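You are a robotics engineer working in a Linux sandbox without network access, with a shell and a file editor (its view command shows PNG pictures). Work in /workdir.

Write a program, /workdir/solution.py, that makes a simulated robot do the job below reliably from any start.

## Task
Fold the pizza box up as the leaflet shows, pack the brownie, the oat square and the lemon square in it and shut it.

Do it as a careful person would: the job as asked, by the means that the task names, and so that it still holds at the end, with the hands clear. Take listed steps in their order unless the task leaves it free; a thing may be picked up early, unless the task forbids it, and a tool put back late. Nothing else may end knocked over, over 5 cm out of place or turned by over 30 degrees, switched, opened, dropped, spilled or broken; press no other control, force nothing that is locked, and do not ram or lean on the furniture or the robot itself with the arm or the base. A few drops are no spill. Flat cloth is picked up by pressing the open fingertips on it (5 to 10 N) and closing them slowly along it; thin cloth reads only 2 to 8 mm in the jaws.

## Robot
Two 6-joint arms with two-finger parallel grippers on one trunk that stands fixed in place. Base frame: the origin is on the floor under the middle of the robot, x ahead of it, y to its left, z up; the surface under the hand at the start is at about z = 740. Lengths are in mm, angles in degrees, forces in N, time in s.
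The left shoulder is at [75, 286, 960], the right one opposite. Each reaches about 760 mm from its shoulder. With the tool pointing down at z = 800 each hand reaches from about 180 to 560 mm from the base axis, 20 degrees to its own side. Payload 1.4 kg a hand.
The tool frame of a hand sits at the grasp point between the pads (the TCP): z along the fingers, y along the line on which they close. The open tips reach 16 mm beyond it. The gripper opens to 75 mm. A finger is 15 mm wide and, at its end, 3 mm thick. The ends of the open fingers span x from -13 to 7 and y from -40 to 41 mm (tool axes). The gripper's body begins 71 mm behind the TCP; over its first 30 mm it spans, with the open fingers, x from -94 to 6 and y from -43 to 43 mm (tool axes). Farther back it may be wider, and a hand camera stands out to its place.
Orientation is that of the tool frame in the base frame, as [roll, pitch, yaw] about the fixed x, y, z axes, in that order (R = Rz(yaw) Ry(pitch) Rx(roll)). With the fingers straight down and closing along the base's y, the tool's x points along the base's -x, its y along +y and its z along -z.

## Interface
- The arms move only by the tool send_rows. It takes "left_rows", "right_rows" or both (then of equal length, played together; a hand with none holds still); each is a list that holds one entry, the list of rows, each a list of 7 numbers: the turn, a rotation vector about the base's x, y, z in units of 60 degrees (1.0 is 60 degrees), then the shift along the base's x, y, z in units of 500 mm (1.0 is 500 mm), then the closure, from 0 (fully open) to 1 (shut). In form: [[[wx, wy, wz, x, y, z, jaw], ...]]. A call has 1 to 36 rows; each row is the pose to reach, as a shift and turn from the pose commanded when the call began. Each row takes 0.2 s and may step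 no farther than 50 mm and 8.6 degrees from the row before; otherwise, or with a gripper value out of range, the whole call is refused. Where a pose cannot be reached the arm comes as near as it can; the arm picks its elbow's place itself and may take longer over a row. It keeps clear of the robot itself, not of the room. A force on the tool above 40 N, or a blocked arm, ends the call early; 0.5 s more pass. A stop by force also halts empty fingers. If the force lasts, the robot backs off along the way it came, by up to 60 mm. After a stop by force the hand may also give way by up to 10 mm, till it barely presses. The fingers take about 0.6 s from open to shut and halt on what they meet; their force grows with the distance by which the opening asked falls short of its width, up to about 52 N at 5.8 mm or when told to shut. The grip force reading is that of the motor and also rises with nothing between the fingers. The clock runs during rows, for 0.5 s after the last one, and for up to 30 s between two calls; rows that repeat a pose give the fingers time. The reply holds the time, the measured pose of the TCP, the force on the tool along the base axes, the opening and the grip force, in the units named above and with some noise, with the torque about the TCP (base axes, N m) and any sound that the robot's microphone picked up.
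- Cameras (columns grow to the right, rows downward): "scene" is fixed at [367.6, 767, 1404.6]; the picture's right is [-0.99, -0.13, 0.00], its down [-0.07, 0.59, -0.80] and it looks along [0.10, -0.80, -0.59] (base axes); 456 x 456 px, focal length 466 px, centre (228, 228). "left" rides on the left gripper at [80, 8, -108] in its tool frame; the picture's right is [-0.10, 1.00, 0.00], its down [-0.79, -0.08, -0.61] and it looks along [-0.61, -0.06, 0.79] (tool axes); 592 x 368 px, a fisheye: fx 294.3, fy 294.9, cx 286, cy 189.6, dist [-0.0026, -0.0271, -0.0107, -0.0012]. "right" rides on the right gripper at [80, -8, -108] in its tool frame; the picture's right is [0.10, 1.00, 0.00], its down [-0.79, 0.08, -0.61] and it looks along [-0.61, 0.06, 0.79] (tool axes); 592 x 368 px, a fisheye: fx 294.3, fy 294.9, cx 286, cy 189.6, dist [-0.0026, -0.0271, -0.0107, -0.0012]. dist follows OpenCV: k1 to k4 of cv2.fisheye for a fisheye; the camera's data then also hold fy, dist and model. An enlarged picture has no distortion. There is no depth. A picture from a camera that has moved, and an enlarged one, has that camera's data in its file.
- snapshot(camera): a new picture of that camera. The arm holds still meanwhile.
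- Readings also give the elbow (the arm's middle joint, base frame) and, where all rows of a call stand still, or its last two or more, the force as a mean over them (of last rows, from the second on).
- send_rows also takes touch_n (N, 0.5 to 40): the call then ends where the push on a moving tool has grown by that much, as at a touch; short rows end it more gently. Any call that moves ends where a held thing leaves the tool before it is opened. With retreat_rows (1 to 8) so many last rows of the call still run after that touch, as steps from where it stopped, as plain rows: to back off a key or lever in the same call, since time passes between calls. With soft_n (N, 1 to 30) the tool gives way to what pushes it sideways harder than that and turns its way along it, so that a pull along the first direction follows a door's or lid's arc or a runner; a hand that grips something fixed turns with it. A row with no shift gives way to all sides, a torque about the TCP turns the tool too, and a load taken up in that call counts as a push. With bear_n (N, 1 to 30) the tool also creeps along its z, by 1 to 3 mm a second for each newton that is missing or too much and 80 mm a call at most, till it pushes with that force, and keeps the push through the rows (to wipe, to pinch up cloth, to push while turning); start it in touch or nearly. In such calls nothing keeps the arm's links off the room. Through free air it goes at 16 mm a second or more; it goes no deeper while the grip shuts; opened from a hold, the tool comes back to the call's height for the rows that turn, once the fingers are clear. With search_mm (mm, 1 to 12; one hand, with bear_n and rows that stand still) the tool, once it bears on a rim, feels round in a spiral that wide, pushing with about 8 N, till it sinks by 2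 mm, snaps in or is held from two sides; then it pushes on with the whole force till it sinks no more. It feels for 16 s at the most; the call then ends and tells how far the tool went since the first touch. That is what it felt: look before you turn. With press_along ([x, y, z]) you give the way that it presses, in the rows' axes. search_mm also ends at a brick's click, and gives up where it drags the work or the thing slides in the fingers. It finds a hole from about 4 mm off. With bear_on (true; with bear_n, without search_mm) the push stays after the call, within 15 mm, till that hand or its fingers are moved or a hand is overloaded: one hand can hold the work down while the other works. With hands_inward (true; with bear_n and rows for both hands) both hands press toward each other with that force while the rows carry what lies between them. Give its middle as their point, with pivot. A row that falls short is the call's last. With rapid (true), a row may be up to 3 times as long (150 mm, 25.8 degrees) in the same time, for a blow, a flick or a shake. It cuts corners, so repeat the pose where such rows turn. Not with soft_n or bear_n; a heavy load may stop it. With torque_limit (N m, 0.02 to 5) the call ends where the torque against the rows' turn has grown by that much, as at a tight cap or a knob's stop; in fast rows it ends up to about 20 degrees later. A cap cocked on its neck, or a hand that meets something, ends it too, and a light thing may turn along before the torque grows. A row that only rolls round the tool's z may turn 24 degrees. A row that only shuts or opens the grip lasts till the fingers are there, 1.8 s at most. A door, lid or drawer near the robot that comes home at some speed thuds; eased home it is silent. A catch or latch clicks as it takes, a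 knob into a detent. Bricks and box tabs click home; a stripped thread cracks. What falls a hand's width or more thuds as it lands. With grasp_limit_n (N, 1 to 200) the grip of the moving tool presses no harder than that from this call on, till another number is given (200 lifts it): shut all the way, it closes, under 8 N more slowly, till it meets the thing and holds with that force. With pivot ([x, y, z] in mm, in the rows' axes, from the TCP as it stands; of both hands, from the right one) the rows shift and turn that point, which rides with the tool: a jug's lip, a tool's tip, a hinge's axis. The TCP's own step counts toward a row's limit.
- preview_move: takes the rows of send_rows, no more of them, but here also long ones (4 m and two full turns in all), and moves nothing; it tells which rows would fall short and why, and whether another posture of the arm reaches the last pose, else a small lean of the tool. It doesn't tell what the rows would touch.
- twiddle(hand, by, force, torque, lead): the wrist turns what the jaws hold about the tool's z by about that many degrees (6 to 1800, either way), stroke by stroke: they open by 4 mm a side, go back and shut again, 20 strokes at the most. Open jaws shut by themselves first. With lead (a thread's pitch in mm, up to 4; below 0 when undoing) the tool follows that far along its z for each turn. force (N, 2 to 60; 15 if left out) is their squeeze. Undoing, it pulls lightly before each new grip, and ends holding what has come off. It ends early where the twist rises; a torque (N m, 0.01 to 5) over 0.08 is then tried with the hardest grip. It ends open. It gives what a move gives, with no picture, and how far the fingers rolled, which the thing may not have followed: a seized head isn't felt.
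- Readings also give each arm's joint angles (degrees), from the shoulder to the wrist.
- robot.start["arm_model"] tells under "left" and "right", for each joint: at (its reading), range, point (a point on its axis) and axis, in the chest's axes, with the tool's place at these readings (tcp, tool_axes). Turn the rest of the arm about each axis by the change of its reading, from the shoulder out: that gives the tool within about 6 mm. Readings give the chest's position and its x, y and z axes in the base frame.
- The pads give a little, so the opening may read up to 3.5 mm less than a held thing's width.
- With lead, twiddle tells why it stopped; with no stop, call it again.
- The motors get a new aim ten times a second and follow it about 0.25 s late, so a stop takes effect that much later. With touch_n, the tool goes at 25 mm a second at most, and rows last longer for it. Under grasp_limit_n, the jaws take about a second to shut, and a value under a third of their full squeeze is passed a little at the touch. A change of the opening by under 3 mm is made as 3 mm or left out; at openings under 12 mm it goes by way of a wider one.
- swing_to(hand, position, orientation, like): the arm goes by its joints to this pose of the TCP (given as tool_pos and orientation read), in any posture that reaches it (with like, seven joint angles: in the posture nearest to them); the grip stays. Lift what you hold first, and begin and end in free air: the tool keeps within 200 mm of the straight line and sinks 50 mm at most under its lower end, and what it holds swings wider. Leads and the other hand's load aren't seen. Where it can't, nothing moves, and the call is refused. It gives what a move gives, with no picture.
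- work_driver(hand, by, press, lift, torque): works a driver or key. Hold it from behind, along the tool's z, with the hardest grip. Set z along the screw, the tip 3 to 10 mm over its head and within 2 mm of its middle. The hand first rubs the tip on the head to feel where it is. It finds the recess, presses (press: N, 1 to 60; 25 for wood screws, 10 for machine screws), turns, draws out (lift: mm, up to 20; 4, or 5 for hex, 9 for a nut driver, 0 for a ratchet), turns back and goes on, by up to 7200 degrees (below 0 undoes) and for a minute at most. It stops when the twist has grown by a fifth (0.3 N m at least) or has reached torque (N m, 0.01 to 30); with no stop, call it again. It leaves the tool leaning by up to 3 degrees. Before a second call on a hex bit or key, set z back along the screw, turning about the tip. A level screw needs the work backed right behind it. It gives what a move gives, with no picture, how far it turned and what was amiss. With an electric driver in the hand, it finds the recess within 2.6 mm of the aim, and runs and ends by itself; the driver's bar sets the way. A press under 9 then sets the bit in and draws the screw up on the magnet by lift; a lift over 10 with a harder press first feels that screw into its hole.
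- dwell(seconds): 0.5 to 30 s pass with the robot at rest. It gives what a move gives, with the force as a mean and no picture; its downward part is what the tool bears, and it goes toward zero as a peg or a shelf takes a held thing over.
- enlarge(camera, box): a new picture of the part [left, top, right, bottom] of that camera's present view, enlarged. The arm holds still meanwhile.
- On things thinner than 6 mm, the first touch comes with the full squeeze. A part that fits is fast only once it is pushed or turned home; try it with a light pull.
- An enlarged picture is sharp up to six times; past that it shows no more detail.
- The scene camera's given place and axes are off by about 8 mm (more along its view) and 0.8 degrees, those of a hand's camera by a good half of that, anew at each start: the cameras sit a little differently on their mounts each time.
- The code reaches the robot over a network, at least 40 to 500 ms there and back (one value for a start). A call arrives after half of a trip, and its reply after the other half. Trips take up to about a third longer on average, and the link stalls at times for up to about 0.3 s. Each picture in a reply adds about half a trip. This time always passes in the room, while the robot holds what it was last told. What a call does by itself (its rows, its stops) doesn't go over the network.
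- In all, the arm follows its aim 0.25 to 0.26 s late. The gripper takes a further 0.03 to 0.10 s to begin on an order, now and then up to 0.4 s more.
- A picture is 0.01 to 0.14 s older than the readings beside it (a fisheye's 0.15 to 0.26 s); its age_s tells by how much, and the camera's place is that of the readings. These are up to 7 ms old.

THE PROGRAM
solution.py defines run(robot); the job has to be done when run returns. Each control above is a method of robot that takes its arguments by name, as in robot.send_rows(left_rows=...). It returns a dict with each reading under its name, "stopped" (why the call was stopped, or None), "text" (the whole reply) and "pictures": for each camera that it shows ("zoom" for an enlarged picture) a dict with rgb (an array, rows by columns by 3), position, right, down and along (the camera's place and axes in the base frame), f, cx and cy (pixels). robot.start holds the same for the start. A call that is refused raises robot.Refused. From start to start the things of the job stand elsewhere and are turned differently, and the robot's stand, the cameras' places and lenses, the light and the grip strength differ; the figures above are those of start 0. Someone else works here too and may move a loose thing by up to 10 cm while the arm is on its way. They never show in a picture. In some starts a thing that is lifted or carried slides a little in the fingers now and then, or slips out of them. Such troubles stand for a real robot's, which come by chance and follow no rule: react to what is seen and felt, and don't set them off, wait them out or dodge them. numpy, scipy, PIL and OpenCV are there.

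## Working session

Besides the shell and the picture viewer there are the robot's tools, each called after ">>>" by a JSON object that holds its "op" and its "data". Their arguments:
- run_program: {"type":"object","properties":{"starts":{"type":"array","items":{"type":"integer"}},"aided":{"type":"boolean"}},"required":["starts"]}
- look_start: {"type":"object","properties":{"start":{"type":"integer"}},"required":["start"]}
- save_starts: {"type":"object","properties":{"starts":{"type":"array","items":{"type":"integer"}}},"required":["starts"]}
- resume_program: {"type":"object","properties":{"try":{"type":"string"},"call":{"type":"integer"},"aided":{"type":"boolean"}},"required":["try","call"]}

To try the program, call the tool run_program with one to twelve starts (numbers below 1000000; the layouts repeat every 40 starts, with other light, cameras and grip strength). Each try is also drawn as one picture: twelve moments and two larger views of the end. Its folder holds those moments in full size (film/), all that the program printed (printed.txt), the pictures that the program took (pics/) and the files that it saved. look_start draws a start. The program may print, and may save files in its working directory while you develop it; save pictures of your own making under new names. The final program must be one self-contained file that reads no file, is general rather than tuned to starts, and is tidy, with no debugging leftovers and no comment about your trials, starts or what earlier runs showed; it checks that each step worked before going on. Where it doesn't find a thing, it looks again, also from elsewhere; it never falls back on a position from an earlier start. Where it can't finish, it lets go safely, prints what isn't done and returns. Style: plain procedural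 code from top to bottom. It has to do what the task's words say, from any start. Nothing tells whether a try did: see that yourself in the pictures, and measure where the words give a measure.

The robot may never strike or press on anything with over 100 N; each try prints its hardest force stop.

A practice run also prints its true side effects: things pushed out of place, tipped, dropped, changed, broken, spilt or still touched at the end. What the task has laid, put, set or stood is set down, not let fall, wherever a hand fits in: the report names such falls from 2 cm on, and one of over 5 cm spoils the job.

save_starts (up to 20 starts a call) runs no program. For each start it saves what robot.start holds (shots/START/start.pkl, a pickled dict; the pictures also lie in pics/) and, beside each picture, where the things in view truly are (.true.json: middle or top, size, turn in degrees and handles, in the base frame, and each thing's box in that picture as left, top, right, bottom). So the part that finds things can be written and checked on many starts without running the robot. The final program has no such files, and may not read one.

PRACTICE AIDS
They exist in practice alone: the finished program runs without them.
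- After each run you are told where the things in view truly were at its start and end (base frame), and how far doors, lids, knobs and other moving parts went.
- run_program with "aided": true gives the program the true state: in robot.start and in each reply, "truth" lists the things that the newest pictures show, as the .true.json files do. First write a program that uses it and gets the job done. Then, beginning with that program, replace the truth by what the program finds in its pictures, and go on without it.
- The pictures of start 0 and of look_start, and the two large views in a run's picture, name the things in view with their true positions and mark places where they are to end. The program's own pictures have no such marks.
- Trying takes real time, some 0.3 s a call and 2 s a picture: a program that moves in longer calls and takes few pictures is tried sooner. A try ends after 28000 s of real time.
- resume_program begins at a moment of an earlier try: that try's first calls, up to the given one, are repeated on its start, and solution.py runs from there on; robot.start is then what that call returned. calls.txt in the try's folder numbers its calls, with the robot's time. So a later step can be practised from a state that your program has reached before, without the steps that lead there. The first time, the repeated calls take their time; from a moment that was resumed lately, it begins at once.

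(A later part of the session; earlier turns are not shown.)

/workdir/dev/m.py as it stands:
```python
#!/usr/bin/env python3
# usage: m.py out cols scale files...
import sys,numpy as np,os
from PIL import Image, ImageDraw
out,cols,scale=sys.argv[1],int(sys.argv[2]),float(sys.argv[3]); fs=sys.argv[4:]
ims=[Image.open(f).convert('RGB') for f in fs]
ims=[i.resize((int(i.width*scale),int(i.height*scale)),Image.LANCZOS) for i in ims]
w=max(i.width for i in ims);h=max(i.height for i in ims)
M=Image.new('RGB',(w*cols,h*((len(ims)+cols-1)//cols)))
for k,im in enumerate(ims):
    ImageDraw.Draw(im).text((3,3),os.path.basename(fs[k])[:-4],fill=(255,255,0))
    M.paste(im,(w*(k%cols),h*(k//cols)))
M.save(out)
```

```bash
cd /workdir && cat dev/k1.py dev/k2.py
```

```text
import numpy as np, pickle, time, cv2
from scipy.spatial.transform import Rotation as Rot
np.set_printoptions(precision=1,suppress=True,linewidth=160)
def rot(w):
    return cv2.Rodrigues(np.asarray(w,float))[0]
def rvec(R): return Rot.from_matrix(R).as_rotvec()
def rx(a): return rot([np.radians(a),0,0])
def ry(a): return rot([0,np.radians(a),0])
def rz(a): return rot([0,0,np.radians(a)])
DOWN=np.diag([-1.,1,-1])
JI=[0,1,3,4,5,6]
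Q0=np.radians([0,0,90,0,90,0])
QLO=np.radians([-148,-88,2,-88,2,-118]);QHI=np.radians([173,118,175,88,178,118])
def geom(h):
    s=1 if h=='left' else -1
    P=np.array([[60,300*s,919.1],[80,300*s,960],[80,300*s,1224],[325,300*s,1284],[399,300*s,1284],[434.3,300*s,1284]],float)
    A=np.array([[0,0,-s],[0,1,0],[0,1,0],[0,1,0],[0,0,s],[-s,0,0]],float)
    return P,A,np.array([565.3,300*s,1240]),np.array([[0,0,1],[0,1,0],[-1,0,0.]])
G={h:geom(h) for h in('left','right')}
def fk(h,q,full=False):
    P,A,t,T=G[h];R=np.eye(3);o=np.zeros(3);ps=[];ax=[]
    for i in range(6):
        p=R@P[i]+o;ps.append(p);ax.append(R@A[i])
        R=R@rot(A[i]*(q[i]-Q0[i]));o=p-R@P[i]
    if full: return R@t+o,R@T,np.array(ps),np.array(ax)
    return R@t+o,R@T
def ik(h,p,R,q=None,n=40):
    if q is None:
        s=1 if h=='left' else -1
        a=-s*np.arctan2(p[1]-300*s,p[0]-60);q=np.array([a,.5,1.6,1.,1.57,0])
    q=q.copy()
    for _ in range(n):
        t,T,ps,ax=fk(h,q,True)
        e=np.r_[p-t,200*cv2.Rodrigues(R@T.T)[0].ravel()]
        if np.linalg.norm(e)<.05: break
        J=np.vstack([np.cross(ax,t-ps).T,200*ax.T])
        d=np.linalg.solve(J.T@J+25*np.eye(6),J.T@e); d*=min(1,.5/np.abs(d).max())
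        q=np.clip(q+d,QLO,QHI)
    return q,np.linalg.norm(e)
def margin(q): return np.degrees(np.minimum(q-QLO,QHI-q)).min()
HANDS=('left','right');RESUME=None
S={};LOG=[];OUT=[]
FRIC=np.radians([.3,.85,.55,.3,.45,.45])
def say(*a): OUT.append(' '.join(str(x) for x in a))
def save():
    pickle.dump(LOG,open('log.pkl','wb'));open('out.txt','w').write('\n'.join(OUT)+'\n')
    pickle.dump({k:v for k,v in S.items() if k!='robot'},open('state.pkl','wb'))
def grav(h,q):
    t,T,ps,ax=fk(h,q,True)
    pts=[(1,1.24,(ps[1]+ps[2])/2),(2,.85,(ps[2]+ps[3])/2),(3,.46,(ps[3]+ps[4])/2),(4,.35,ps[5]),(5,.7,t+T@[-40,0,-85])]
    return np.array([sum(ax[j]@np.cross((c-ps[j])/1000,[0,0,-9.81*m]) for l,m,c in pts if l>=j) for j in range(6)])
def dq(h,q):
    x=S['cal'][h];tau=grav(h,q)
    return np.radians(x[0]+x[1]*tau+x[2]*np.tanh(tau/.05))
def readq(r,h):
    return ik(h,np.array(r[h+'_tool_pos']),Rot.from_euler('xyz',r[h+'_orientation'],degrees=True).as_matrix(),np.radians(r[h+'_joint angles'])[JI])[0]
def true(h):
    q=readq(S['last'],h);return fk(h,q+dq(h,q))
def init(robot):
    S['robot']=robot;S['last']=robot.start
    for h in HANDS:
        q=readq(robot.start,h)
        S[h]=dict(q=q,j=float(np.clip(1-robot.start[h+'_gripper_width']/75,0,1)),goal=true(h),qg=q,ff=np.zeros(6))
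def keep(r,tag):
    if 'left_tool_pos' in r: S['last']=r
    LOG.append((tag,r,{h:dict(S[h]) for h in HANDS}));return r
KP=np.array([80,80,80,10,10,10.])
def W(p,R,off=(0,0,0),j=None,F=(0,0,0),n=None):
    """tool point off at p (box frame), R in robot-like axes of the box"""
    return dict(p=B(*p),R=S['BR']@rz(90)@R,off=np.array(off,float),j=j,F=S['BR']@np.array(F,float),n=n)
def WB(p,R,j=None): return dict(p=np.array(p,float),R=R,off=np.zeros(3),j=j,F=np.zeros(3),n=None)
def path(h,way,step,astep):
    p,R=S[h]['goal'];j=S[h]['j'];F=S[h].get('F',np.zeros(3));out=[];o0=S[h].get('off',np.zeros(3))
    for w in way:
        off=w['off'];c=p+R@off;j1=j if w['j'] is None else w['j']
        v=rvec(w['R']@R.T);dist=max(np.linalg.norm(w['p']-c),np.linalg.norm(w['p']-w['R']@off-p))
        n=w['n'] or max(1,int(np.ceil(max(dist/step,np.degrees(np.linalg.norm(v))/astep,np.linalg.norm(w['F']-F)/3.5))))
        for k in range(1,n+1):
            t=k/n;R1=rot(v*t)@R;c1=c+(w['p']-c)*t
            out.append((c1-R1@off,R1,j1,c1+R1@(o0-off)*(1-t),F+(w['F']-F)*t))
        p,R,j,_,F=out[-1];o0=off
    return out
def play(rows,**kw):
    # rows: hand -> list of (q,jaw)
    n=max(len(v) for v in rows.values());fine={h:[] for h in rows};prev={h:S[h]['q'] for h in rows}
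    for k in range(n):
        now={h:v[min(k,len(v)-1)] for h,v in rows.items()};m=1
        for h in rows:
            (p0,R0),(p1,R1)=fk(h,prev[h]),fk(h,now[h][0]);m=max(m,int(max(np.linalg.norm(p1-p0)/44,np.degrees(np.linalg.norm(rvec(R1@R0.T)))/7.8))+1)
        for h in rows:
            fine[h]+=[(prev[h]+(now[h][0]-prev[h])*(i+1)/m,now[h][1]) for i in range(m)];prev[h]=now[h][0]
    rows=fine;n=max(len(v) for v in rows.values())
    for a in range(0,n,36):
        arg={}
        for h,v in rows.items():
            p0,R0=fk(h,S[h]['q']);rr=[]
            for k in range(a,min(n,a+36)):
                q,j=v[min(k,len(v)-1)];p,R=fk(h,q)
                rr.append([*(np.degrees(rvec(R@R0.T))/60),*((p-p0)/500),j])
            arg[h+'_rows']=[rr];S[h]['q']=q;S[h]['j']=j
        r=keep(S['robot'].send_rows(**arg,**kw),'move')
        if r['stopped']: say('!!',r['stopped'])
        lines=[l for l in r['text'].split('\n') if l and not l.startswith(('left_','right_','chest','time','left joints','right joints'))]
        if lines and not r['stopped'] and not lines[0].startswith('stops so'): say('!!!',lines)
        if r['stopped']:
            for h in rows: resync(h)
            raise Stop(r['stopped'])
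        if 'out of reach' in r['text']: raise RuntimeError('fell short')
    return r
class Stop(Exception): pass
def resync(h):
    q=readq(S['last'],h);S[h].update(q=q,qg=q,goal=true(h),ff=np.zeros(6),F=np.zeros(3))
def go(left=None,right=None,step=30,astep=6.5,hold=0,ff=1,**kw):
    rows={}
    for h,way in(('left',left),('right',right)):
        if way is None: continue
        if isinstance(way,dict): way=[way]
        rows[h]=[];s=S[h]
        for p,R,j,c,F in path(h,way,step,astep):
            q,e=ik(h,p,R,s['qg']+dq(h,s['qg']))
            if e>2: raise RuntimeError(f'UNREACHABLE {h} {p} {e:.1f} {np.degrees(q)}')
            _,_,ps,ax=fk(h,q,True);push=np.cross(ax,c-ps)@F/1000/KP
            push*=min(1,100/(np.linalg.norm(fk(h,q+push)[0]-p)+1e-9))
            q=q-dq(h,q);s['F']=F;s['off']=R.T@(c-p)
            s['ff']=np.clip(s['ff']+3*(q-s['qg']),-FRIC,FRIC)*ff
            s['qg']=q;s['goal']=(p,R);rows[h].append((np.clip(q+s['ff']+push,QLO+.02,QHI-.02),j))
        rows[h]+=rows[h][-1:]*hold
    return play(rows,**kw)
def snap(c): return keep(S['robot'].snapshot(camera=c),'snap')
def zoom(c,box): return keep(S['robot'].enlarge(camera=c,box=[int(b) for b in box]),'zoom')
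def zoom_at(P,mm):
    cam=S['scene'];d=np.array(P)-cam['position'];z=d@cam['along']
    u=np.array([cam['cx']+cam['f']*(d@cam['right'])/z,cam['cy']+cam['f']*(d@cam['down'])/z]);r=cam['f']*mm/2/z
    u=np.clip(u,r,456-r)
    return zoom('scene',[u[0]-r,u[1]-r,u[0]+r,u[1]+r])
def truth():
    T=S.setdefault('T',{});T.update({t['name'].replace('pizza box ',''):t for t in LOG[-1][1]['truth']});return T
def angles():
    T=truth();b=T.get('pizza box',{})
    return f"{b.get('centre')} {b.get('yaw')} t{b.get('tilt')} "+' '.join(''.join(w[0] for w in n.split())+f"={t['now']:.0f}" for n,t in sorted(T.items()) if 'now' in t and abs(t['now'])>.5)
def force(h):
    q=readq(S['last'],h);p,R,ps,ax=fk(h,q,True);c=p+R@S[h].get('off',np.zeros(3))
    w=1/np.array([.4,1.3,.8,.1,.08,.08])
    return np.linalg.lstsq(np.cross(ax,c-ps)/1000*w[:,None],KP*(S[h]['q']-q)*w,rcond=None)[0]
def rep(tag,*hs):
    t=''
    for h in hs:
        p,R=true(h);g,GR=S[h]['goal'];off=S[h].get('off',np.zeros(3))
        t+=f" {h[0]} {toB(g+GR@off)} e{S['BR'].T@(p+R@off-g-GR@off)} F{S['BR'].T@force(h)} w{S['last'][h+'_gripper_width']:.0f}"
    say(len(LOG),tag,' '.join(t.split()),'|',angles())
def toB(p): return S['BR'].T@(p-S['Bp'])
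def B(x,y,z): return S['Bp']+S['BR']@[x,y,z]
def setbox():
    b=truth()['pizza box'] if LOG else [t for t in S['robot'].start['truth'] if t['name']=='pizza box'][0]
    S['Bp']=np.array([*b['centre'][:2],740.]);S['BR']=rz(b['yaw'])
CAL34={'left':np.array([[-0.03,0.05,-0.2,-0.85,0.97,-0.78],[0,-0.02,0.24,-0.05,-0.45,0],[0,0.01,-0.02,0.13,0.03,0.06]]),
 'right':np.array([[-0.91,0.57,-0.25,-0.35,-0.75,-1.6],[0,0.01,0.19,-0.15,-0.11,0.03],[0,0.06,-0.03,0.54,0.04,0.83]])}
def pose(tip,R,off,j): return (np.array(tip)-R@off,R,j)

def run(robot):
    S['cal']=CAL34
    if RESUME:
        L=pickle.load(open(f'/workdir/runs/{RESUME[0]}/log.pkl','rb'))[:RESUME[1]]
        S.update(pickle.load(open(f'/workdir/runs/{RESUME[0]}/state.pkl','rb')));S['robot']=robot;S['T']={}
        for t,r,st in L:
            LOG.append((t,{k:v for k,v in r.items() if k!='pictures'},st));truth()
            if 'left_tool_pos' in r: S['last']=r
        S.update({h:dict(st[h]) for h in HANDS});setbox()
    else:
        init(robot);setbox();S['scene']=robot.start['pictures']['scene']
    try: main()
    except Exception as e:
        import traceback;say(traceback.format_exc()[-200:])
    finally: save()

def can(h,poses):
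    p0,R0=fk(h,S[h]['q'])
    rr=[[*(np.degrees(rvec(R@R0.T))/60),*((p-p0)/500),S[h]['j']] for p,R in poses]
    return S['robot'].preview_move(**{h+'_rows':[rr]})['text']
```

```bash
cd /workdir && cat dev/k3.py dev/k4.py dev/k5.py
```

```text
def flapframe(o,u):
    u=np.array([*u,0.]);return np.array([*o,1.5]),u,np.cross([0,0,1.],u)
def FP(fr,a,z,phi,w,j,P,side=1,pitch=0,at=1,n=None,Fu=0):
    """fingertip `at` (1 anchor, -1 outer) at (a,z) in flap frame; side=+1: anchor is tool +y finger"""
    o,u,t=fr;zt=np.array([0,0,-1.]);y=u*side;R=np.array([np.cross(y,zt),y,zt]).T
    R=rot(t*np.radians(phi))@R@ry(pitch)
    return dict(p=B(*(o+a*u+[0,0,z])),R=S['BR']@R,off=np.array([-4*np.sign(pitch),at*side*(w/2+1),14.]),j=j,F=S['BR']@(np.array([0,0,-P])+Fu*u),n=n)
def width(h): return S['last'][h+'_gripper_width']
def J(w): return float(np.clip(1-w/75,0,1))
def fold3(h,fr,L,side,pitch=0,name=None,pic=None):
    K=dict(side=side,pitch=pitch);a=9;P=19;p0=-5.5;w0=L+18
    go(**{h:[FP(fr,a,60,p0,w0,J(w0),0,**K),FP(fr,a,12,p0,w0,J(w0),0,**K)]})
    go(**{h:[FP(fr,a,1.5,p0,w0,None,0,n=2,**K),FP(fr,a,1.5,p0,w0,None,P,**K)]});rep('press',h)
    for k in range(6):
        th=truth()[name]['now'];wg=L*np.cos(np.radians(th))
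        go(**{h:FP(fr,a,1.5,p0,wg+3,1,P,**K)},hold=5,grasp_limit_n=9 if th<36 else 16);rep('squeeze',h)
        w=width(h)
        if w<L*.6 or th>50: break
        top=30 if th<4 else 48
        go(**{h:FP(fr,a,1.5,top,w,1,P,**K)},astep=5);rep('tilt',h)
        go(**{h:[FP(fr,a,1.5,top,w0-6,J(w0-6),P,n=2,**K),FP(fr,a,1.5,p0,w0-6,None,P,**K)]});rep('back',h)
    a=4
    go(**{h:FP(fr,a,1.5,5,4,1,P,**K)},hold=2,grasp_limit_n=40);rep('fork',h)
    go(**{h:FP(fr,a,1.5,55,4,1,P,**K)},hold=1);rep('tilt',h)
    if pic: pic()
    go(**{h:[FP(fr,a,1.5,10,4,1,P,**K),FP(fr,a,1.5,8,40,J(40),P,n=3,**K),FP(fr,a,1.5,8,40,None,0,**K),FP(fr,20,10,8,75,0,0,n=3,**K)]});rep('back',h)
def flat3(h,fr,L,side,pitch=0,pic=None):
    K=dict(side=side,pitch=pitch);a=L+3;r=L-11
    go(**{h:[FP(fr,a,10,8,75,0,0,**K),FP(fr,a,1.5,8,75,0,0,n=2,**K),FP(fr,a,1.5,20,75,0,20,**K)]});rep('press',h)
    for ths in((80,90,100,110,120),(128,136,144),(152,160,168,175)):
        way=[]
        for th in ths:
            c,s=np.cos(np.radians(th)),np.sin(np.radians(th));tip=np.array([-r*c-1.5*s,r*s-1.5*c])
            d=tip-[a,1.5];w=min(75,np.hypot(*d)-1);phi=min(38,np.degrees(np.arctan2(d[1],-d[0])))
            if th>130: w=36;phi=min(38-(th-128),np.degrees(np.arcsin(max(0,d[1]-2)/w)))
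            way.append(FP(fr,a,1.5,phi,w,J(w),21,Fu=min(7,(th-80)/5),**K) if th<130 else FP(fr,*tip,phi,w,J(w),23,Fu=7*(175-th)/40,at=-1,**K))
        go(**{h:way},grasp_limit_n=30);rep(f'fold {th} {phi:.0f} {w:.0f}',h)
    if pic: pic()
    go(**{h:[FP(fr,a,1.5,10,36,J(36),15,**K),FP(fr,a,1.5,25,70,J(70),15,n=4,**K),FP(fr,a,1.5,25,70,None,0,**K),FP(fr,a,60,20,70,None,0,**K)]});rep('off',h)
TOOL=np.array([[0,0,1],[0,1,0],[-1,0,0.]])
def aik(h,p,R):
    s=1 if h=='left' else -1
    c=p+R@np.array([-44,0,-166.3])-[60,300*s,960]
    az=np.arctan2(c[...,1],c[...,0]);ca,sa=np.cos(az)[...,None],np.sin(az)[...,None]
    M=R@TOOL.T;m0=ca*M[...,0,:]+sa*M[...,1,:];m1=ca*M[...,1,:]-sa*M[...,0,:]
    pitch=np.arctan2(-M[...,2,0],m0[...,0]);pitch=(pitch+np.pi/2)%(2*np.pi)-np.pi/2
    r=np.hypot(c[...,0],c[...,1])-20-74*np.cos(pitch);z=c[...,2]+74*np.sin(pitch);d=np.hypot(r,z)
    a2=np.arctan2(r,z)-np.arccos(np.clip((264**2+d*d-252.24**2)/(528*d),-1,1))
    a3=np.arctan2(r-264*np.sin(a2),z-264*np.cos(a2))%(2*np.pi)-np.radians(76.24)
    q=np.stack([-s*az,a2,a3-a2+np.pi/2,pitch-a3,np.pi/2+s*np.arcsin(np.clip(m1[...,0],-1,1)),-s*np.arctan2(-m1[...,2],m1[...,1])],-1)
    return q,np.minimum(np.degrees(np.minimum(q-QLO,QHI-q)).min(-1),(514-d)/2)
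def drag(h,at,to,yaw,P=13):
    c=B(*at);R=S['BR']@rz(90)@DOWN;R2=rz(yaw+90)@DOWN;c2=np.array([*to,740.])+rz(yaw)@at
    def w(c,R,P,z=0): return dict(p=c+[0,0,z],R=R,off=np.array([0,0,14.]),j=0,F=np.array([0,0,-P]),n=None)
    go(**{h:[w(c,R,0,70),w(c,R,0,10),w(c,R,0),w(c,R,P)]})
    go(**{h:w(c2,R2,P)},step=10,astep=2)
    go(**{h:[w(c2,R2,0),w(c2,R2,0,60)]});snap('scene');setbox();rep('drag',h)
def sind(a): return np.sin(np.radians(a))
def cosd(a): return np.cos(np.radians(a))
def stroke(h,fr,L,side,th0,th1,pitch=0,top=42,P=17):
    K=dict(side=side,pitch=pitch);a=min(68-L*cosd(th0),L+11);A=np.array([a,1.5])
    def span(th):
        d=np.array([-L*cosd(th)-1.5*sind(th),L*sind(th)-1.5*cosd(th)])-A;return np.hypot(*d),np.degrees(np.arctan2(d[1],-d[0]))
    te=min(th1,90+top);d,e=span(te);c1=max(8,d*sind(e-top));d,e=span(th0);c0=d*sind(e-2)
    way=[FP(fr,a,55,2,75,0,0,**K),FP(fr,a,10,2,75,0,0,**K),FP(fr,a,1.5,2,75,0,0,n=2,**K),FP(fr,a,1.5,2,75,0,P,**K)]
    go(**{h:way});rep(f'press a{a:.0f} c{c0:.0f} {c1:.0f}',h);way=[]
    for th in np.linspace(th0,te,int((te-th0)/6)+1):
        d,e=span(th);c=c0+(c1-c0)*(th-th0)/(te-th0);w=np.sqrt(d*d-c*c)-1;phi=min(top,e-np.degrees(np.arcsin(c/d)))
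        way.append(FP(fr,a,1.5,phi,w,J(w),P,Fu=3,**K))
    go(**{h:way},grasp_limit_n=40);rep(f'fold {th:.0f} {phi:.0f} {w:.0f} {S["last"][h+"_force"]}',h);way=[]
    if th1>te:
        r=L-c1
        for th in np.linspace(te,th1,int((th1-te)/4)+1)[1:]:
            tip=np.array([-r*cosd(th)-1.5*sind(th),r*sind(th)-1.5*cosd(th)]);d=tip-A-[0,1.5];w=np.hypot(*d)-2;phi=min(top,np.degrees(np.arctan2(d[1],-d[0])))
            way.append(FP(fr,*tip,phi,w,J(w),min(24,P+(th-te)/1.5),Fu=7*(180-th)/45,at=-1,n=1 if way else 3,**K))
        go(**{h:way},hold=1);rep(f'flat {th:.0f} {phi:.0f} {w:.0f} {S["last"][h+"_force"]}',h)
    go(**{h:[FP(fr,a,1.5,phi,w,J(w),12,**K),FP(fr,a,1.5,12,70,J(70),12,n=7,**K),FP(fr,a,1.5,12,70,None,0,**K),FP(fr,a,55,5,70,None,0,**K)]});rep('off',h)
def ratchet(h,fr,L,side,pitch=0,name=None,tilt=45,goal=55,first=30):
    K=dict(side=side,pitch=pitch);a=13;P=17;p0=-4.5;w0=L+16
    go(**{h:[FP(fr,a,60,p0,w0,J(w0),0,**K),FP(fr,a,12,p0,w0,J(w0),0,**K),FP(fr,a,1.5,p0,w0,None,0,n=2,**K),FP(fr,a,1.5,p0,w0,None,P,Fu=2,**K)]});rep('press',h)
    for k in range(7):
        th=sum(truth()[n]['now'] for n in name.split(','));wg=L*np.cos(np.radians(th))
        go(**{h:FP(fr,a,1.5,p0,wg+a-3,1,P,Fu=2,**K)},hold=6,grasp_limit_n=9);rep(f'squeeze {S["last"][h+"_gripper_force"]}',h)
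        w=width(h);a=4
        top=first if th<4 else tilt
        go(**{h:FP(fr,a,1.5,top,w,1,P,**K)},astep=5);rep('tilt',h)
        if sum(truth()[n]['now'] for n in name.split(','))>goal: break
        go(**{h:[FP(fr,a,1.5,top,w0-4,J(w0-4),P,n=2,**K),FP(fr,a,1.5,p0,w0-4,None,P,**K)]})
    go(**{h:[FP(fr,a,1.5,top,w0,J(w0),P,n=3,**K),FP(fr,a,1.5,top-10,w0,None,5,**K),FP(fr,15,10,10,w0,None,0,**K),FP(fr,25,20,2,75,0,0,n=3,**K)]});rep('back',h)
```

```bash
cd /workdir && cat dev/k6.py dev/dry.py dev/show.sh
```

```text
FINGER=np.array([(0,2,8,6),(-8,5,-15,13),(-15,9,-44,20),(-50,10,-50,15),(-82,11,-56,15)],float)
PALM=np.array([(-20,22,-78,24),(-68,22,-78,24),(-20,-22,-78,24),(-68,-22,-78,24),(-44,0,-105,32),(-44,0,-135,32),(-44,0,-166,32),(92,0,-120,22),(20,0,-118,10),(55,0,-119,10)],float)
RADII=np.r_[FINGER[:,3],FINGER[:,3],PALM[:,3],33,33,38,38,[35]*5,[40]*3]
def balls(h,p,R,w):
    s=1 if h=='left' else -1
    q,m=aik(h,p,R);az=-s*q[...,0];a2=q[...,1];a3=q[...,2]+a2-np.pi/2;pt=q[...,3]+a3
    v=lambda a:np.stack([np.sin(a)*np.cos(az),np.sin(a)*np.sin(az),np.cos(a)],-1)
    sh=np.array([60,300*s,960])+20*v(0*az+np.pi/2);el=sh+264*v(a2);j4=el+252.24*v(a3+np.radians(76.24));c=j4+74*v(pt+np.pi/2);up=v(pt)
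    f=FINGER[:,:3]+np.asarray(w,float)[...,None,None]*[0,.5,0]+0*p[...,None,:]
    L=np.concatenate([f,f*[1,-1,1],PALM[:,:3]+0*p[...,None,:]],-2)
    arm=[c+up*35,c+up*65,j4,(j4+c)/2+up*30]+[j4-t*v(a3+np.pi/2) for t in(50,100,150,200,245)]+[el,el*.7+sh*.3,el*.4+sh*.6]
    return np.concatenate([p[...,None,:]+L@np.swapaxes(R,-1,-2),np.stack(arm,-2)],-2),m
def room(h,X):
    s=1 if h=='left' else -1
    d=np.hypot(np.maximum(X[...,0]-161,0),np.maximum(X[...,2]-857,0))
    d=np.minimum(d,np.hypot(X[...,0]-60,X[...,1]-300*s)-57)-RADII;d[...,-6:]=99
    t=X[...,2]-743-RADII;t[...,[0,1,5,6]]=99;d=np.minimum(d,t)
    for a,b,r,top in S.get('things',[]):
        e=b-a;k=np.clip((X[...,:2]-a)@e/(e@e+1e-9),0,1);flat=np.linalg.norm(X[...,:2]-a-k[...,None]*e,axis=-1)-r
        d=np.minimum(d,np.hypot(np.maximum(flat,0),np.maximum(X[...,2]-top,0))-RADII)
    return d.min(-1)
def apart(X,Y):
    Y=Y.reshape(-1,3);r=np.tile(RADII,len(Y)//len(RADII));A=X.reshape(-1,3).astype('f4')
    d=np.sqrt(np.maximum((A*A).sum(1)[:,None]+(Y*Y).sum(1).astype('f4')-2*A@Y.T.astype('f4'),0))-r.astype('f4')
    return (d.min(1).reshape(X.shape[:-1])-RADII).min(-1)
def walls(X,segs):
    d=99
    for a,b in segs:
        a,b=B(*a,0)[:2],B(*b,0)[:2];e=b-a;k=np.clip((X[...,:2]-a)@e/(e@e),0,1)
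        d=np.minimum(d,(np.hypot(np.linalg.norm(X[...,:2]-a-k[...,None]*e,axis=-1),np.maximum(X[...,2]-790,0))-RADII).min(-1))
    return d
def wayballs(h,way):
    p=np.array([w['p']-w['R']@w['off'] for w in way]);R=np.array([w['R'] for w in way])
    return balls(h,p,R,np.array([75*(1-(w['j'] or 0)) for w in way]))
SIDES=[((-80,-80),(-80,80)),((80,-80),(80,80))]
def plan_hold(h,spots,other,segs=SIDES):
    C=[(s,rz(a)@ry(l)@rz(y-a)@DOWN) for s in spots for l in(0,15,28,40,50) for a in (range(0,360,30) if l else[0]) for y in range(0,360,30)]
    R=np.array([c[1] for c in C]);p=np.array([B(*c[0],3) for c in C])-R[:,:,2]*14
    X,m=balls(h,p,R,np.zeros(len(C)));sc=np.minimum(np.minimum((m-3)*3,room(h,X)*2),walls(X,segs)*2+10);k=np.where(sc>10)[0]
    ap=apart(X[k],other);tot=np.minimum(np.minimum(sc[k],ap),60)+R[k,2,2]*-5;i=k[tot.argmax()]
    say('hold',C[i][0],'lean',round(np.degrees(np.arccos(-R[i,2,2]))),'room',round(sc[i]),'apart',round(ap[tot.argmax()]),np.degrees(aik(h,p[i],R[i])[0]))
    return B(*C[i][0],3),R[i]
def travel(h,w,z=900):
    """up, over by the joints, down to w"""
    p0,R0=S[h]['goal'];p1=w['p']-w['R']@w['off'];way=[];Q=[]
    for p,R in((p0,R0),(p1,w['R'])):
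        for dz in np.linspace(max(0,z-p[2]),0,8):
            q,m=aik(h,p+[0,0,dz],R)
            if m>1: break
        Q.append(q)
    n=int(np.degrees(abs(Q[1]-Q[0]).max())/7)+1
    way=[WB(*fk(h,Q[0]+(Q[1]-Q[0])*k/n),j=w['j'] if k else None) for k in range(n+1)]+[w]
    go(**{h:way},step=40,astep=7.5)
def hold(h,spots,other,P=12,segs=SIDES):
    c,R=plan_hold(h,spots,other,segs);o=np.array([0,0,14.])
    w=lambda z,P:dict(p=c+[0,0,z],R=R,off=o,j=1,F=np.array([0,0,-P]),n=None)
    travel(h,w(70,0));go(**{h:[w(10,0),w(0,0),w(0,P)]},grasp_limit_n=20);S['held']=(w(0,0),w(80,0))
def unhold(h): go(**{h:list(S['held'])})
def home(h): travel(h,WB([290,330 if h=='left' else -300,960],DOWN,0),z=930)
def ear_way(sx,sy,flip,skew,th0=0,end=140,depth=20):
    H=np.array([78*sx,78.25*sy,depth]);turn=sx*sy;way=[];r=45 if flip else 21
    for th,z,w,lead in[(th0,50,45,skew),(th0,0,45,skew),(th0+skew,0,5,0)]+[(t,0,5,0) for t in np.linspace(th0+skew,end,8)[1:]]+[(end-5,0,12,0),(100,0,14,0),(68,0,25,0),(68,50,25,0)]:
        d=rz(turn*th)@[0,sy,0.];e=rz(turn*(th+lead))@[0,sy,0.];x=e if flip else -e;zt=np.array([0,0,-1.])
        c=H+d*(r+(0 if flip else 13))+[0,0,z]
        way.append(dict(p=B(*c),R=S['BR']@np.array([x,np.cross(zt,x),zt]).T,off=np.array([0 if flip else -13,0,14.]),j=J(w),F=np.zeros(3),n=None))
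    return way
def plan_ear(h,sx,sy):
    best=None
    for flip in(0,1):
        for skew,end in[(a,b) for a in(0,15,30,45) for b in(140,130,120)]:
            way=ear_way(sx,sy,flip,skew,end=end);X,m=wayballs(h,way);q=aik(h,np.array([w['p'] for w in way]),np.array([w['R'] for w in way]))[0]
            sc=min(m.min()*4,room(h,X).min(),16)-skew/20+(end-140)/5-(abs(np.diff(q[:,5])).max()>2)*99
            if best is None or sc>best[0]: best=(sc,way,X,flip,skew,end)
    say('ear',sx,sy,round(best[0]),best[3:]);return best[1],best[2]

def chain(al,be,r):
    e=lambda a:np.array([-cosd(a),sind(a)])
    return np.array([-81.6,1.5])+47*e(al)+6.7*e(al+be/2)+r*e(al+be)+1.5*e(al+be-90)
def YW(y,z,w,at,cam,lean=0,x=0,F=(0,0,0),n=None):
    """jaw line along box y; at=+1 inner finger's pad, -1 outer finger's pad; cam=+1: camera to the left"""
    R=rx(lean)@np.array([[-cam,0,0],[0,cam,0],[0,0,-1.]]).T
    return dict(p=B(x-8*cam,y,z),R=S['BR']@R,off=np.array([0,at*cam*w/2,14.]),j=J(w),F=S['BR']@np.array(F,float),n=n)
def front_up(cam,b0=18):
    way=[YW(-186,60,60,-1,cam),YW(-186,3.5,60,-1,cam),YW(-174,3.5,56,-1,cam,F=(0,2,0))]
    for al in range(6,91,7):
        be=b0+.48*al;E=chain(al,be,43);T=chain(al,be,30)
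        y,z=(E[0]+3,E[1]-13) if al+be<90 else T+[3,0]
        way.append(YW(y,z,np.interp(al,[30,60],[56,30]),-1,cam,F=(0,4,2-al/30)))
    return way+[YW(-100,85,30,-1,cam),YW(-140,100,30,-1,cam),YW(-150,125,4,-1,cam)]
def front_over(cam):
    way=[YW(-155,110,4,1,cam),YW(-155,58,4,1,cam)]
    for al,be,w in((46,32,10),(55,40,20),(65,48,30),(75,55,40),(85,62,50),(90,70,56),(90,82,58),(90,94,58),(90,106,56),(90,118,50),(90,130,40),(90,142,31),(90,154,23),(90,166,15),(90,180,7)):
        y,z=chain(al,be,33);k=np.interp(be,[60,110],[-3,0])
        way.append(YW(y+k+(3 if be<120 else 0),z,w,1,cam,F=(0,np.interp(be,[100,150],[4,0]),-np.interp(be,[50,90,140,180],[0,6,8,3]))))
    return way
#!/usr/bin/env python3
# dry run of solution.py's main with an ideal robot (needs RESUME)
import os,sys,re
src=open('/workdir/solution.py').read();os.chdir('/workdir/tmp');exec(src)
class Rb:
    Refused=Exception
    def rep(s):
        r=dict(S['last']);r['stopped']=None;r['text']='';r['truth']=list(S['T'].values());r['pictures']={}
        return r
    def send_rows(s,**k):
        X={}
        for h in HANDS:
            p,R=S[h]['goal'];X[h],m=balls(h,p,R,75*(1-S[h]['j']))
            if h+'_rows' in k and (m<2 or room(h,X[h])<5): say('   ?',h,'margin',round(float(m)),'room',round(float(room(h,X[h]))))
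        a=apart(X['left'],X['right'])
        if a<25: say('   ? apart',round(float(a)))
        s.t+=.5+.2*len(k.get('left_rows',k.get('right_rows'))[0]);return s.rep()
    def snapshot(s,**k): return s.rep()
    enlarge=snapshot;t=0
rep=lambda *a:None
rb=Rb();run(rb);print(open('out.txt').read(),'time',round(rb.t))
#!/bin/bash
# show.sh cols scale [skip]
cd /workdir; R=$(ls -dt runs/* | head -1); echo $R; cat $R/out.txt; F=$(ls $R/pics/*.png | grep -v /000_ | tail -n +${3:-1}); [ -n "$F" ] && dev/m.py tmp/a.png ${1:-3} ${2:-1} $F
```

>>> {"op": "resume_program", "data": {"try": "026_start34", "call": 55, "aided": true}}

```text
start 34: the program ran to its end; ended at 272 s after 29 calls; force stops 0; side effects: none; picture: runs/028_start34/film.png
truly, at the start (base frame, mm): pizza box middle [347.0, 99.0, 741.0], turned -90.0 degrees; brownie middle [446.0, -125.0, 761.0], turned 171.0 degrees; pizza box inside top [348.0, 99.0, 743.0], turned -90.0 degrees; oat square middle [426.0, -213.0, 761.0], turned 161.0 degrees; lemon square middle [407.0, -301.0, 761.0], turned 170.0 degrees; pizza box right front ear middle [239.0, -1.0, 741.0], turned to -0.0 degrees (shut 90.0, open 0.0); pizza box front wall middle [241.0, 99.0, 741.0], turned to -0.0 degrees (shut 90.0, open 0.0); pizza box wall top middle [215.0, 99.0, 741.0], turned to -0.0 degrees (shut 90.0, open 0.0); pizza box right side middle [347.0, -2.0, 741.0], turned to 0.0 degrees (shut 90.0, open 0.0); pizza box inner wall middle [188.0, 99.0, 741.0], turned to -0.0 degrees (shut 90.0, open 0.0); pizza box left front ear middle [239.0, 199.0, 741.0], turned to -0.0 degrees (shut 90.0, open 0.0); pizza box left side middle [347.0, 199.0, 741.0], turned to 0.0 degrees (shut 90.0,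 open 0.0); pizza box right back ear middle [451.0, -1.0, 741.0], turned to 0.0 degrees (shut 90.0, open 0.0); pizza box back wall middle [452.0, 99.0, 741.0], turned to -0.0 degrees (shut 90.0, open 0.0); serving board middle [426.0, -213.0, 746.0], turned 167.0 degrees; pizza box left back ear middle [451.0, 199.0, 741.0], turned to 0.0 degrees (shut 90.0, open 0.0)
truly, at the end (base frame, mm): pizza box middle [376.0, 146.0, 742.0], turned -93.0 degrees; brownie middle [446.0, -125.0, 761.0], turned 171.0 degrees; pizza box inside top [377.0, 146.0, 743.0], turned -93.0 degrees; oat square middle [426.0, -213.0, 761.0], turned 161.0 degrees; lemon square middle [407.0, -301.0, 761.0], turned 170.0 degrees; pizza box inner wall middle [217.0, 154.0, 742.0], turned to -0.0 degrees (shut 90.0, open 0.0); pizza box wall top middle [244.0, 153.0, 742.0], turned to 0.5 degrees (shut 90.0, open 0.0); pizza box front wall middle [270.0, 151.0, 742.0], turned to 0.1 degrees (shut 90.0, open 0.0); pizza box left front ear middle [290.0, 202.0, 768.0], turned to 68.5 degrees (shut 90.0, open 0.0); pizza box right front ear middle [264.0, 63.0, 762.0], turned to -7.0 degrees (shut 90.0, open 0.0); pizza box left side middle [380.0, 225.0, 765.0], turned to 83.9 degrees (shut 90.0, open 0.0); pizza box right side middle [371.0, 60.0, 763.0], turned to 66.6 degrees (shut 90.0, open 0.0); carbon cartridge middle [389.0, 345.0, 790.0], turned -90.0 degrees; pizza box left back ear middle [469.0, 196.0, 767.0], turned to 63.0 degrees (shut 90.0, open 0.0); pizza box back wall middle [481.0, 140.0, 742.0], turned to -0.0 degrees (shut 90.0, open 0.0); serving board middle [426.0, -213.0, 746.0], turned 167.0 degrees
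truly, parts that move: pizza box right front ear turns from 90 (shut) to 0 (open) degrees: -0 at the start, -7.2 to -0 on the way, -7 at the end; pizza box front wall turns from 90 (shut) to 0 (open) degrees: -0 at the start, -0.1 to 0.2 on the way, 0.1 at the end; pizza box wall top turns from 90 (shut) to 0 (open) degrees: -0 at the start, -0.1 to 0.5 on the way, 0.5 at the end; pizza box right side turns from 90 (shut) to 0 (open) degrees: 0 at the start, 0 to 83.9 on the way, 66.6 at the end; pizza box inner wall turns from 90 (shut) to 0 (open) degrees: -0 at the start, -0 to -0 on the way, -0 at the end; pizza box left front ear turns from 90 (shut) to 0 (open) degrees: -0 at the start, -8.1 to 135.5 on the way, 68.5 at the end; pizza box left side turns from 90 (shut) to 0 (open) degrees: 0 at the start, 0 to 86.5 on the way, 83.9 at the end; pizza box right back ear turns from 90 (shut) to 0 (open) degrees: 0 at the start, -10.8 to 0 on the way, -10.8 at the end
```

```bash
cd /workdir && dev/show.sh 2 1; tail -32 runs/028_start34/calls.txt | cut -c1-160
```

```text
runs/028_start34
ear -1 -1 12 (0, 45, 140)
ear 1 -1 15 (1, 0, 140)
hold (30, 105) lean 50 room 34 apart 58 [31.9 70.7 58.7 18.4 49.4 14.1]
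57 hold r [ 30. 105. 3.] e[10.2 0.9 -7.3] F[-1.5 0.1 -9.5] w0 | [373.0, 141.0, 742.0] -93.0 t0 lbe=-8 lfe=-8 ls=84 rbe=-9 rfe=-9 rs=61
ear -1 -1 13 (0, 45, 140)
59 turned l [-56.1 -52.2 20. ] e[-2.7 -1.1 -1.7] F[0.1 0. 1.9] w5 | [372.0, 143.0, 741.0] -93.0 t0 lbe=-8 lfe=136 ls=86 rbe=-8 rfe=-9 rs=60
60 off l [-46.5 -91. 70. ] e[0.5 0.2 1.8] F[ 0.3 -0.1 3.1] w25 | [372.0, 143.0, 741.0] -93.0 t0 lbe=-8 lfe=69 ls=82 rbe=-8 rfe=-9 rs=60
ear 1 -1 15 (1, 0, 140)
62 turned l [ 49.1 -43.8 20. ] e[-1.1 1.1 -1.6] F[-0.2 0.4 -1.1] w6 | [371.0, 142.0, 741.0] -93.0 t0 lbe=-8 lfe=69 ls=82 rbe=-8 rfe=-7 rs=59
63 off l [ 36.3 -95.1 70. ] e[-2.1 1.6 0.7] F[ 0.6 -0. 4.1] w25 | [371.0, 142.0, 741.0] -93.0 t0 lbe=-8 lfe=69 ls=82 rbe=-8 rfe=-7 rs=58
ear -1 1 14 (0, 0, 130)
ear 1 1 14 (1, 45, 140)
hold (30, -110) lean 28 room 56 apart 51 [ 68.   41.6 105.    5.6  93.8 -22.9]
68 hold r [ 30. -110. 3.] e[ 2.8 -4.9 2.1] F[ -2.4 2.2 -17.3] w0 | [372.0, 143.0, 742.0] -93.0 t0 lbe=-8 lfe=69 ls=82 rbe=-10 rfe=-7 rs=66
ear -1 1 14 (0, 0, 130)
70 turned l [-52. 56.4 20. ] e[-2.7 2.9 -0.2] F[ 0. 0. -0.1] w4 | [372.0, 143.0, 742.0] -93.0 t0 lbe=126 lfe=68 ls=86 rbe=-10 rfe=-7 rs=66
71 off l [-46.5 91. 70. ] e[-3.1 1.2 0.4] F[ 0.3 -0.2 3. ] w24 | [372.0, 143.0, 742.0] -93.0 t0 lbe=63 lfe=68 ls=84 rbe=-10 rfe=-7 rs=66
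ear 1 1 14 (1, 45, 140)
73 turned l [49.1 43.8 20. ] e[-1.5 -0.5 -1.5] F[0.1 0.2 0.5] w5 | [372.0, 143.0, 742.0] -93.0 t0 lbe=63 lfe=68 ls=84 rbe=-11 rfe=-7 rs=66
74 off l [36.3 95.1 70. ] e[-3.4 1.5 0.5] F[ 0.3 -0.2 2.3] w25 | [372.0, 143.0, 742.0] -93.0 t0 lbe=63 lfe=68 ls=84 rbe=-11 rfe=-7 rs=66
82 drag l [-5.3 23.8 63. ] e[0.6 1. 0.5] F[-0.7 0.6 2.1] w75 | [376.0, 146.0, 742.0] -93.0 t0 lbe=63 lfe=68 ls=84 rbe=-11 rfe=-7 rs=67
!!! ["left hand out of reach, approached as far as the arm can: row 2 (row 2: the arm would meet the robot's body; short by 28.0 mm and 2.0 degrees)"]
ile "solution.py", line 108, in play
    if 'out of reach' in r['text']: raise RuntimeError('fell short')
                                    ^^^^^^^^^^^^^^^^^^^^^^^^^^^^^^^^
RuntimeError: fell short

53 147.6 s send_rows
54 151.5 s send_rows
55 157.0 s send_rows
56 160.8 s send_rows
57 162.8 s send_rows
58 170.5 s send_rows
59 176.0 s send_rows
60 179.4 s send_rows
61 184.6 s send_rows
62 193.0 s send_rows
63 196.5 s send_rows
64 201.1 s send_rows
65 203.2 s send_rows
66 208.7 s send_rows
67 214.9 s send_rows
68 216.9 s send_rows
69 219.9 s send_rows
70 226.8 s send_rows
71 229.8 s send_rows
72 234.6 s send_rows
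73 240.3 s send_rows
74 243.8 s send_rows
75 250.1 s send_rows
76 252.4 s send_rows
77 257.9 s send_rows
78 258.0 s enlarge
79 261.9 s send_rows
80 263.1 s send_rows
81 265.0 s send_rows
82 265.1 s snapshot
83 270.9 s send_rows
84 271.9 s send_rows
```

View /workdir/runs/028_start34/film.png

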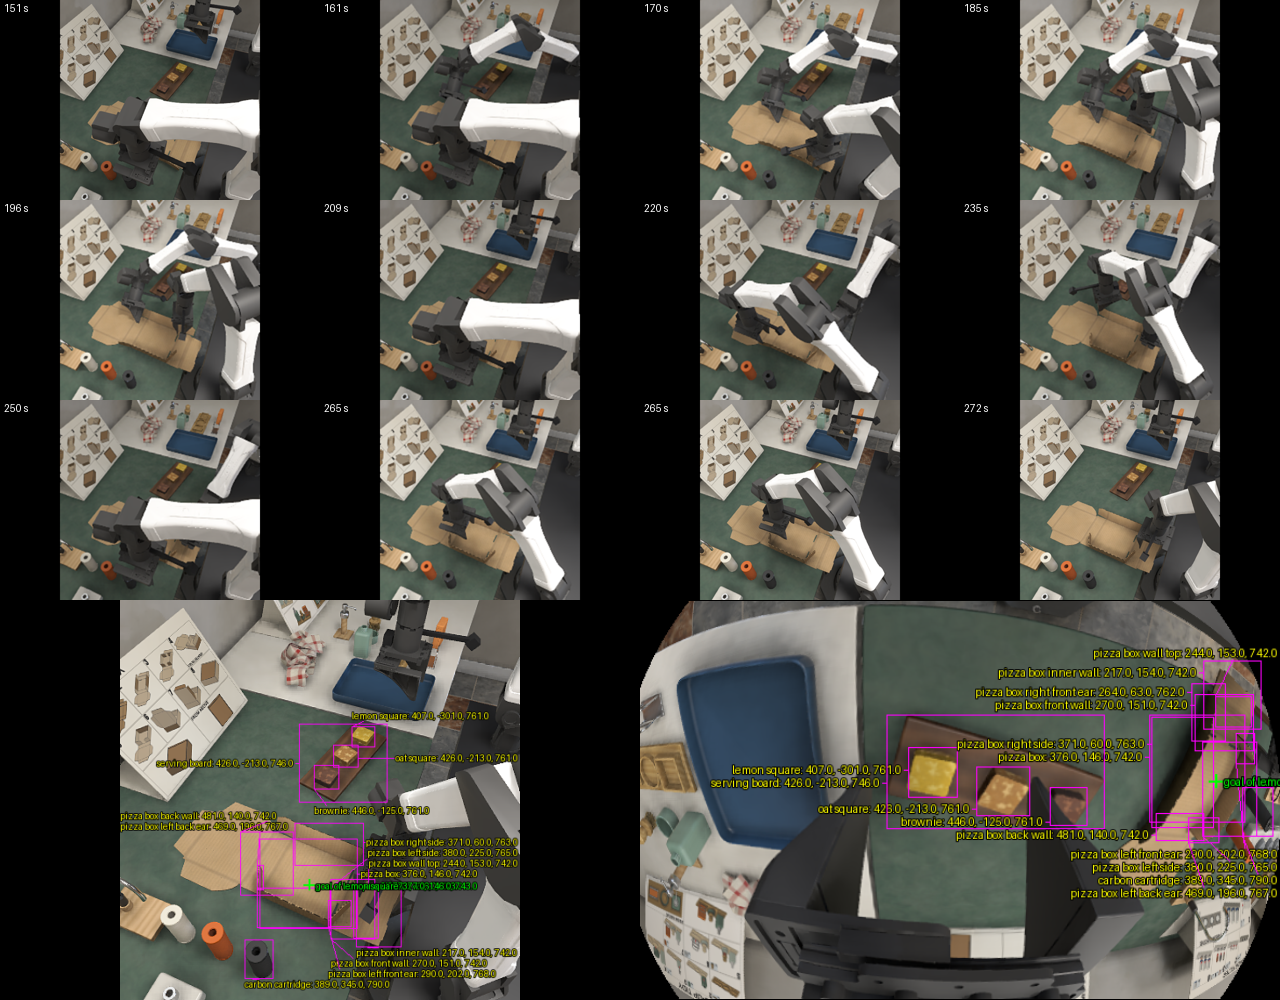

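```bash
cd /workdir && tail -22 runs/026_start34/out.txt | cut -c1-200; python3 - <<'E'
import pickle,numpy as np
L=pickle.load(open('runs/028_start34/log.pkl','rb'))
for i in range(48,60):
    t,r,st=L[i]
    T={x['name'].replace('pizza box ',''):x for x in r['truth']}
    print(i+1,t,r.get('left_tool_pos'),r.get('right_tool_pos'),{k:T[k]['now'] for k in T if 'side' in k and 'now' in T[k]})
E
```

```text
46 press a54 c39 8 l [-22.5 0. 3. ] e[-1.8 -2.2 -2.9] F[ -0.3 -0.2 -16.4] w75 | [372.0, 140.0, 741.0] -92.0 t0 ls=74 rs=73
47 fold 132 42 40 [-3.4, 5.8, 18.5] l [-22.5 0. 3. ] e[ 5.4 -2.2 -2.3] F[ 2.9 0.8 -15.1] w39 | [372.0, 140.0, 741.0] -92.0 t0 ls=134 rs=73
48 flat 160 30 20 [1.4, 0.5, 23.0] l [-42. -0. 15.6] e[ 0.4 -1.8 3.7] F[ 2.3 -0.7 -26.3] w22 | [372.0, 140.0, 741.0] -92.0 t0 lbe=-24 lfe=-23 ls=148 rs=73
49 off l [-22.5 0. 56.5] e[ 0.1 -1. 0.6] F[-0.4 0.6 4.2] w70 | [372.0, 140.0, 741.0] -92.0 t0 lbe=-8 lfe=-8 ls=84 rs=73
50 press a54 c39 8 l [22.5 -0. 3. ] e[ 0.2 -2.2 -2.1] F[ 0.4 -0.8 -18.8] w75 | [372.0, 140.0, 741.0] -92.0 t0 lbe=-8 lfe=-8 ls=84 rs=73
51 fold 132 42 40 [-1.2, -3.6, 19.7] l [22.5 -0. 3. ] e[-5.1 -1.6 -3.7] F[ -2.1 -0.1 -16.3] w39 | [372.0, 139.0, 741.0] -92.0 t0 lbe=-8 lfe=-8 ls=84 rs=132
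52 flat 160 30 20 [-0.2, -1.2, 22.1] l [42. 0. 15.6] e[-2.9 -1.1 1. ] F[ -1.1 -0.5 -26.5] w22 | [373.0, 141.0, 741.0] -92.0 t0 lbe=-8 lfe=-8 ls=84 rbe=-26 rfe=-26 rs=148
53 off l [22.5 -0. 56.5] e[ 0.1 0.4 -0.6] F[-0.1 0.4 3.3] w70 | [373.0, 141.0, 741.0] -92.0 t0 lbe=-8 lfe=-8 ls=84 rbe=-9 rfe=-9 rs=84
ear -1 -1 12 (0, 45, 140)
ear 1 -1 15 (1, 0, 140)
hold (30, 160) lean 40 room 37 apart 39 [32.1 68.4 62.8 12.2 72.5 67.9]
!! stopped in row 8 (right hand): the arm was blocked; the commanded pose is now the measured one
!!! ['stops so far: 1', 'stopped in row 8 (right hand): the arm was blocked; the commanded pose is now the measured one']
play
    if 'out of reach' in r['text'] or r['stopped']: raise RuntimeError('fell short')
                                                    ^^^^^^^^^^^^^^^^^^^^^^^^^^^^^^^^
RuntimeError: fell short

49 move [372.6, 193.5, 816.6] [297.9, -258.6, 1023.9] {'left side': 84.2, 'right side': 72.7}
50 move [366.8, 75.9, 758.5] [297.9, -258.6, 1023.9] {'right side': 72.7, 'left side': 84.2}
51 move [369.9, 113.7, 766.5] [297.9, -258.6, 1023.9] {'right side': 132.3, 'left side': 84.1}
52 move [370.5, 114.7, 766.1] [297.9, -258.7, 1023.9] {'right side': 148.1, 'left side': 84.1}
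53 move [370.3, 78.9, 816.1] [297.9, -258.7, 1023.9] {'right side': 83.9, 'left side': 84.0}
54 move [290.4, 327.3, 964.9] [297.9, -258.6, 1023.9] {'left side': 84.0}
55 move [290.1, 327.4, 964.8] [525.5, 108.2, 834.5] {'right side': 83.9, 'left side': 84.0}
56 move [289.6, 327.4, 964.9] [474.1, 104.8, 830.8] {'right side': 83.9, 'left side': 84.0}
57 move [289.5, 327.5, 964.8] [477.5, 96.9, 755.7] {'right side': 60.9, 'left side': 84.0}
58 move [273.2, 231.2, 825.7] [477.5, 97.0, 755.2] {'right side': 60.5, 'left side': 84.0}
59 move [311.9, 208.2, 773.8] [476.9, 97.7, 755.3] {'left side': 86.4, 'right side': 59.6}
60 move [289.0, 200.6, 827.4] [476.9, 97.8, 755.3] {'left side': 82.3, 'right side': 59.5}
```

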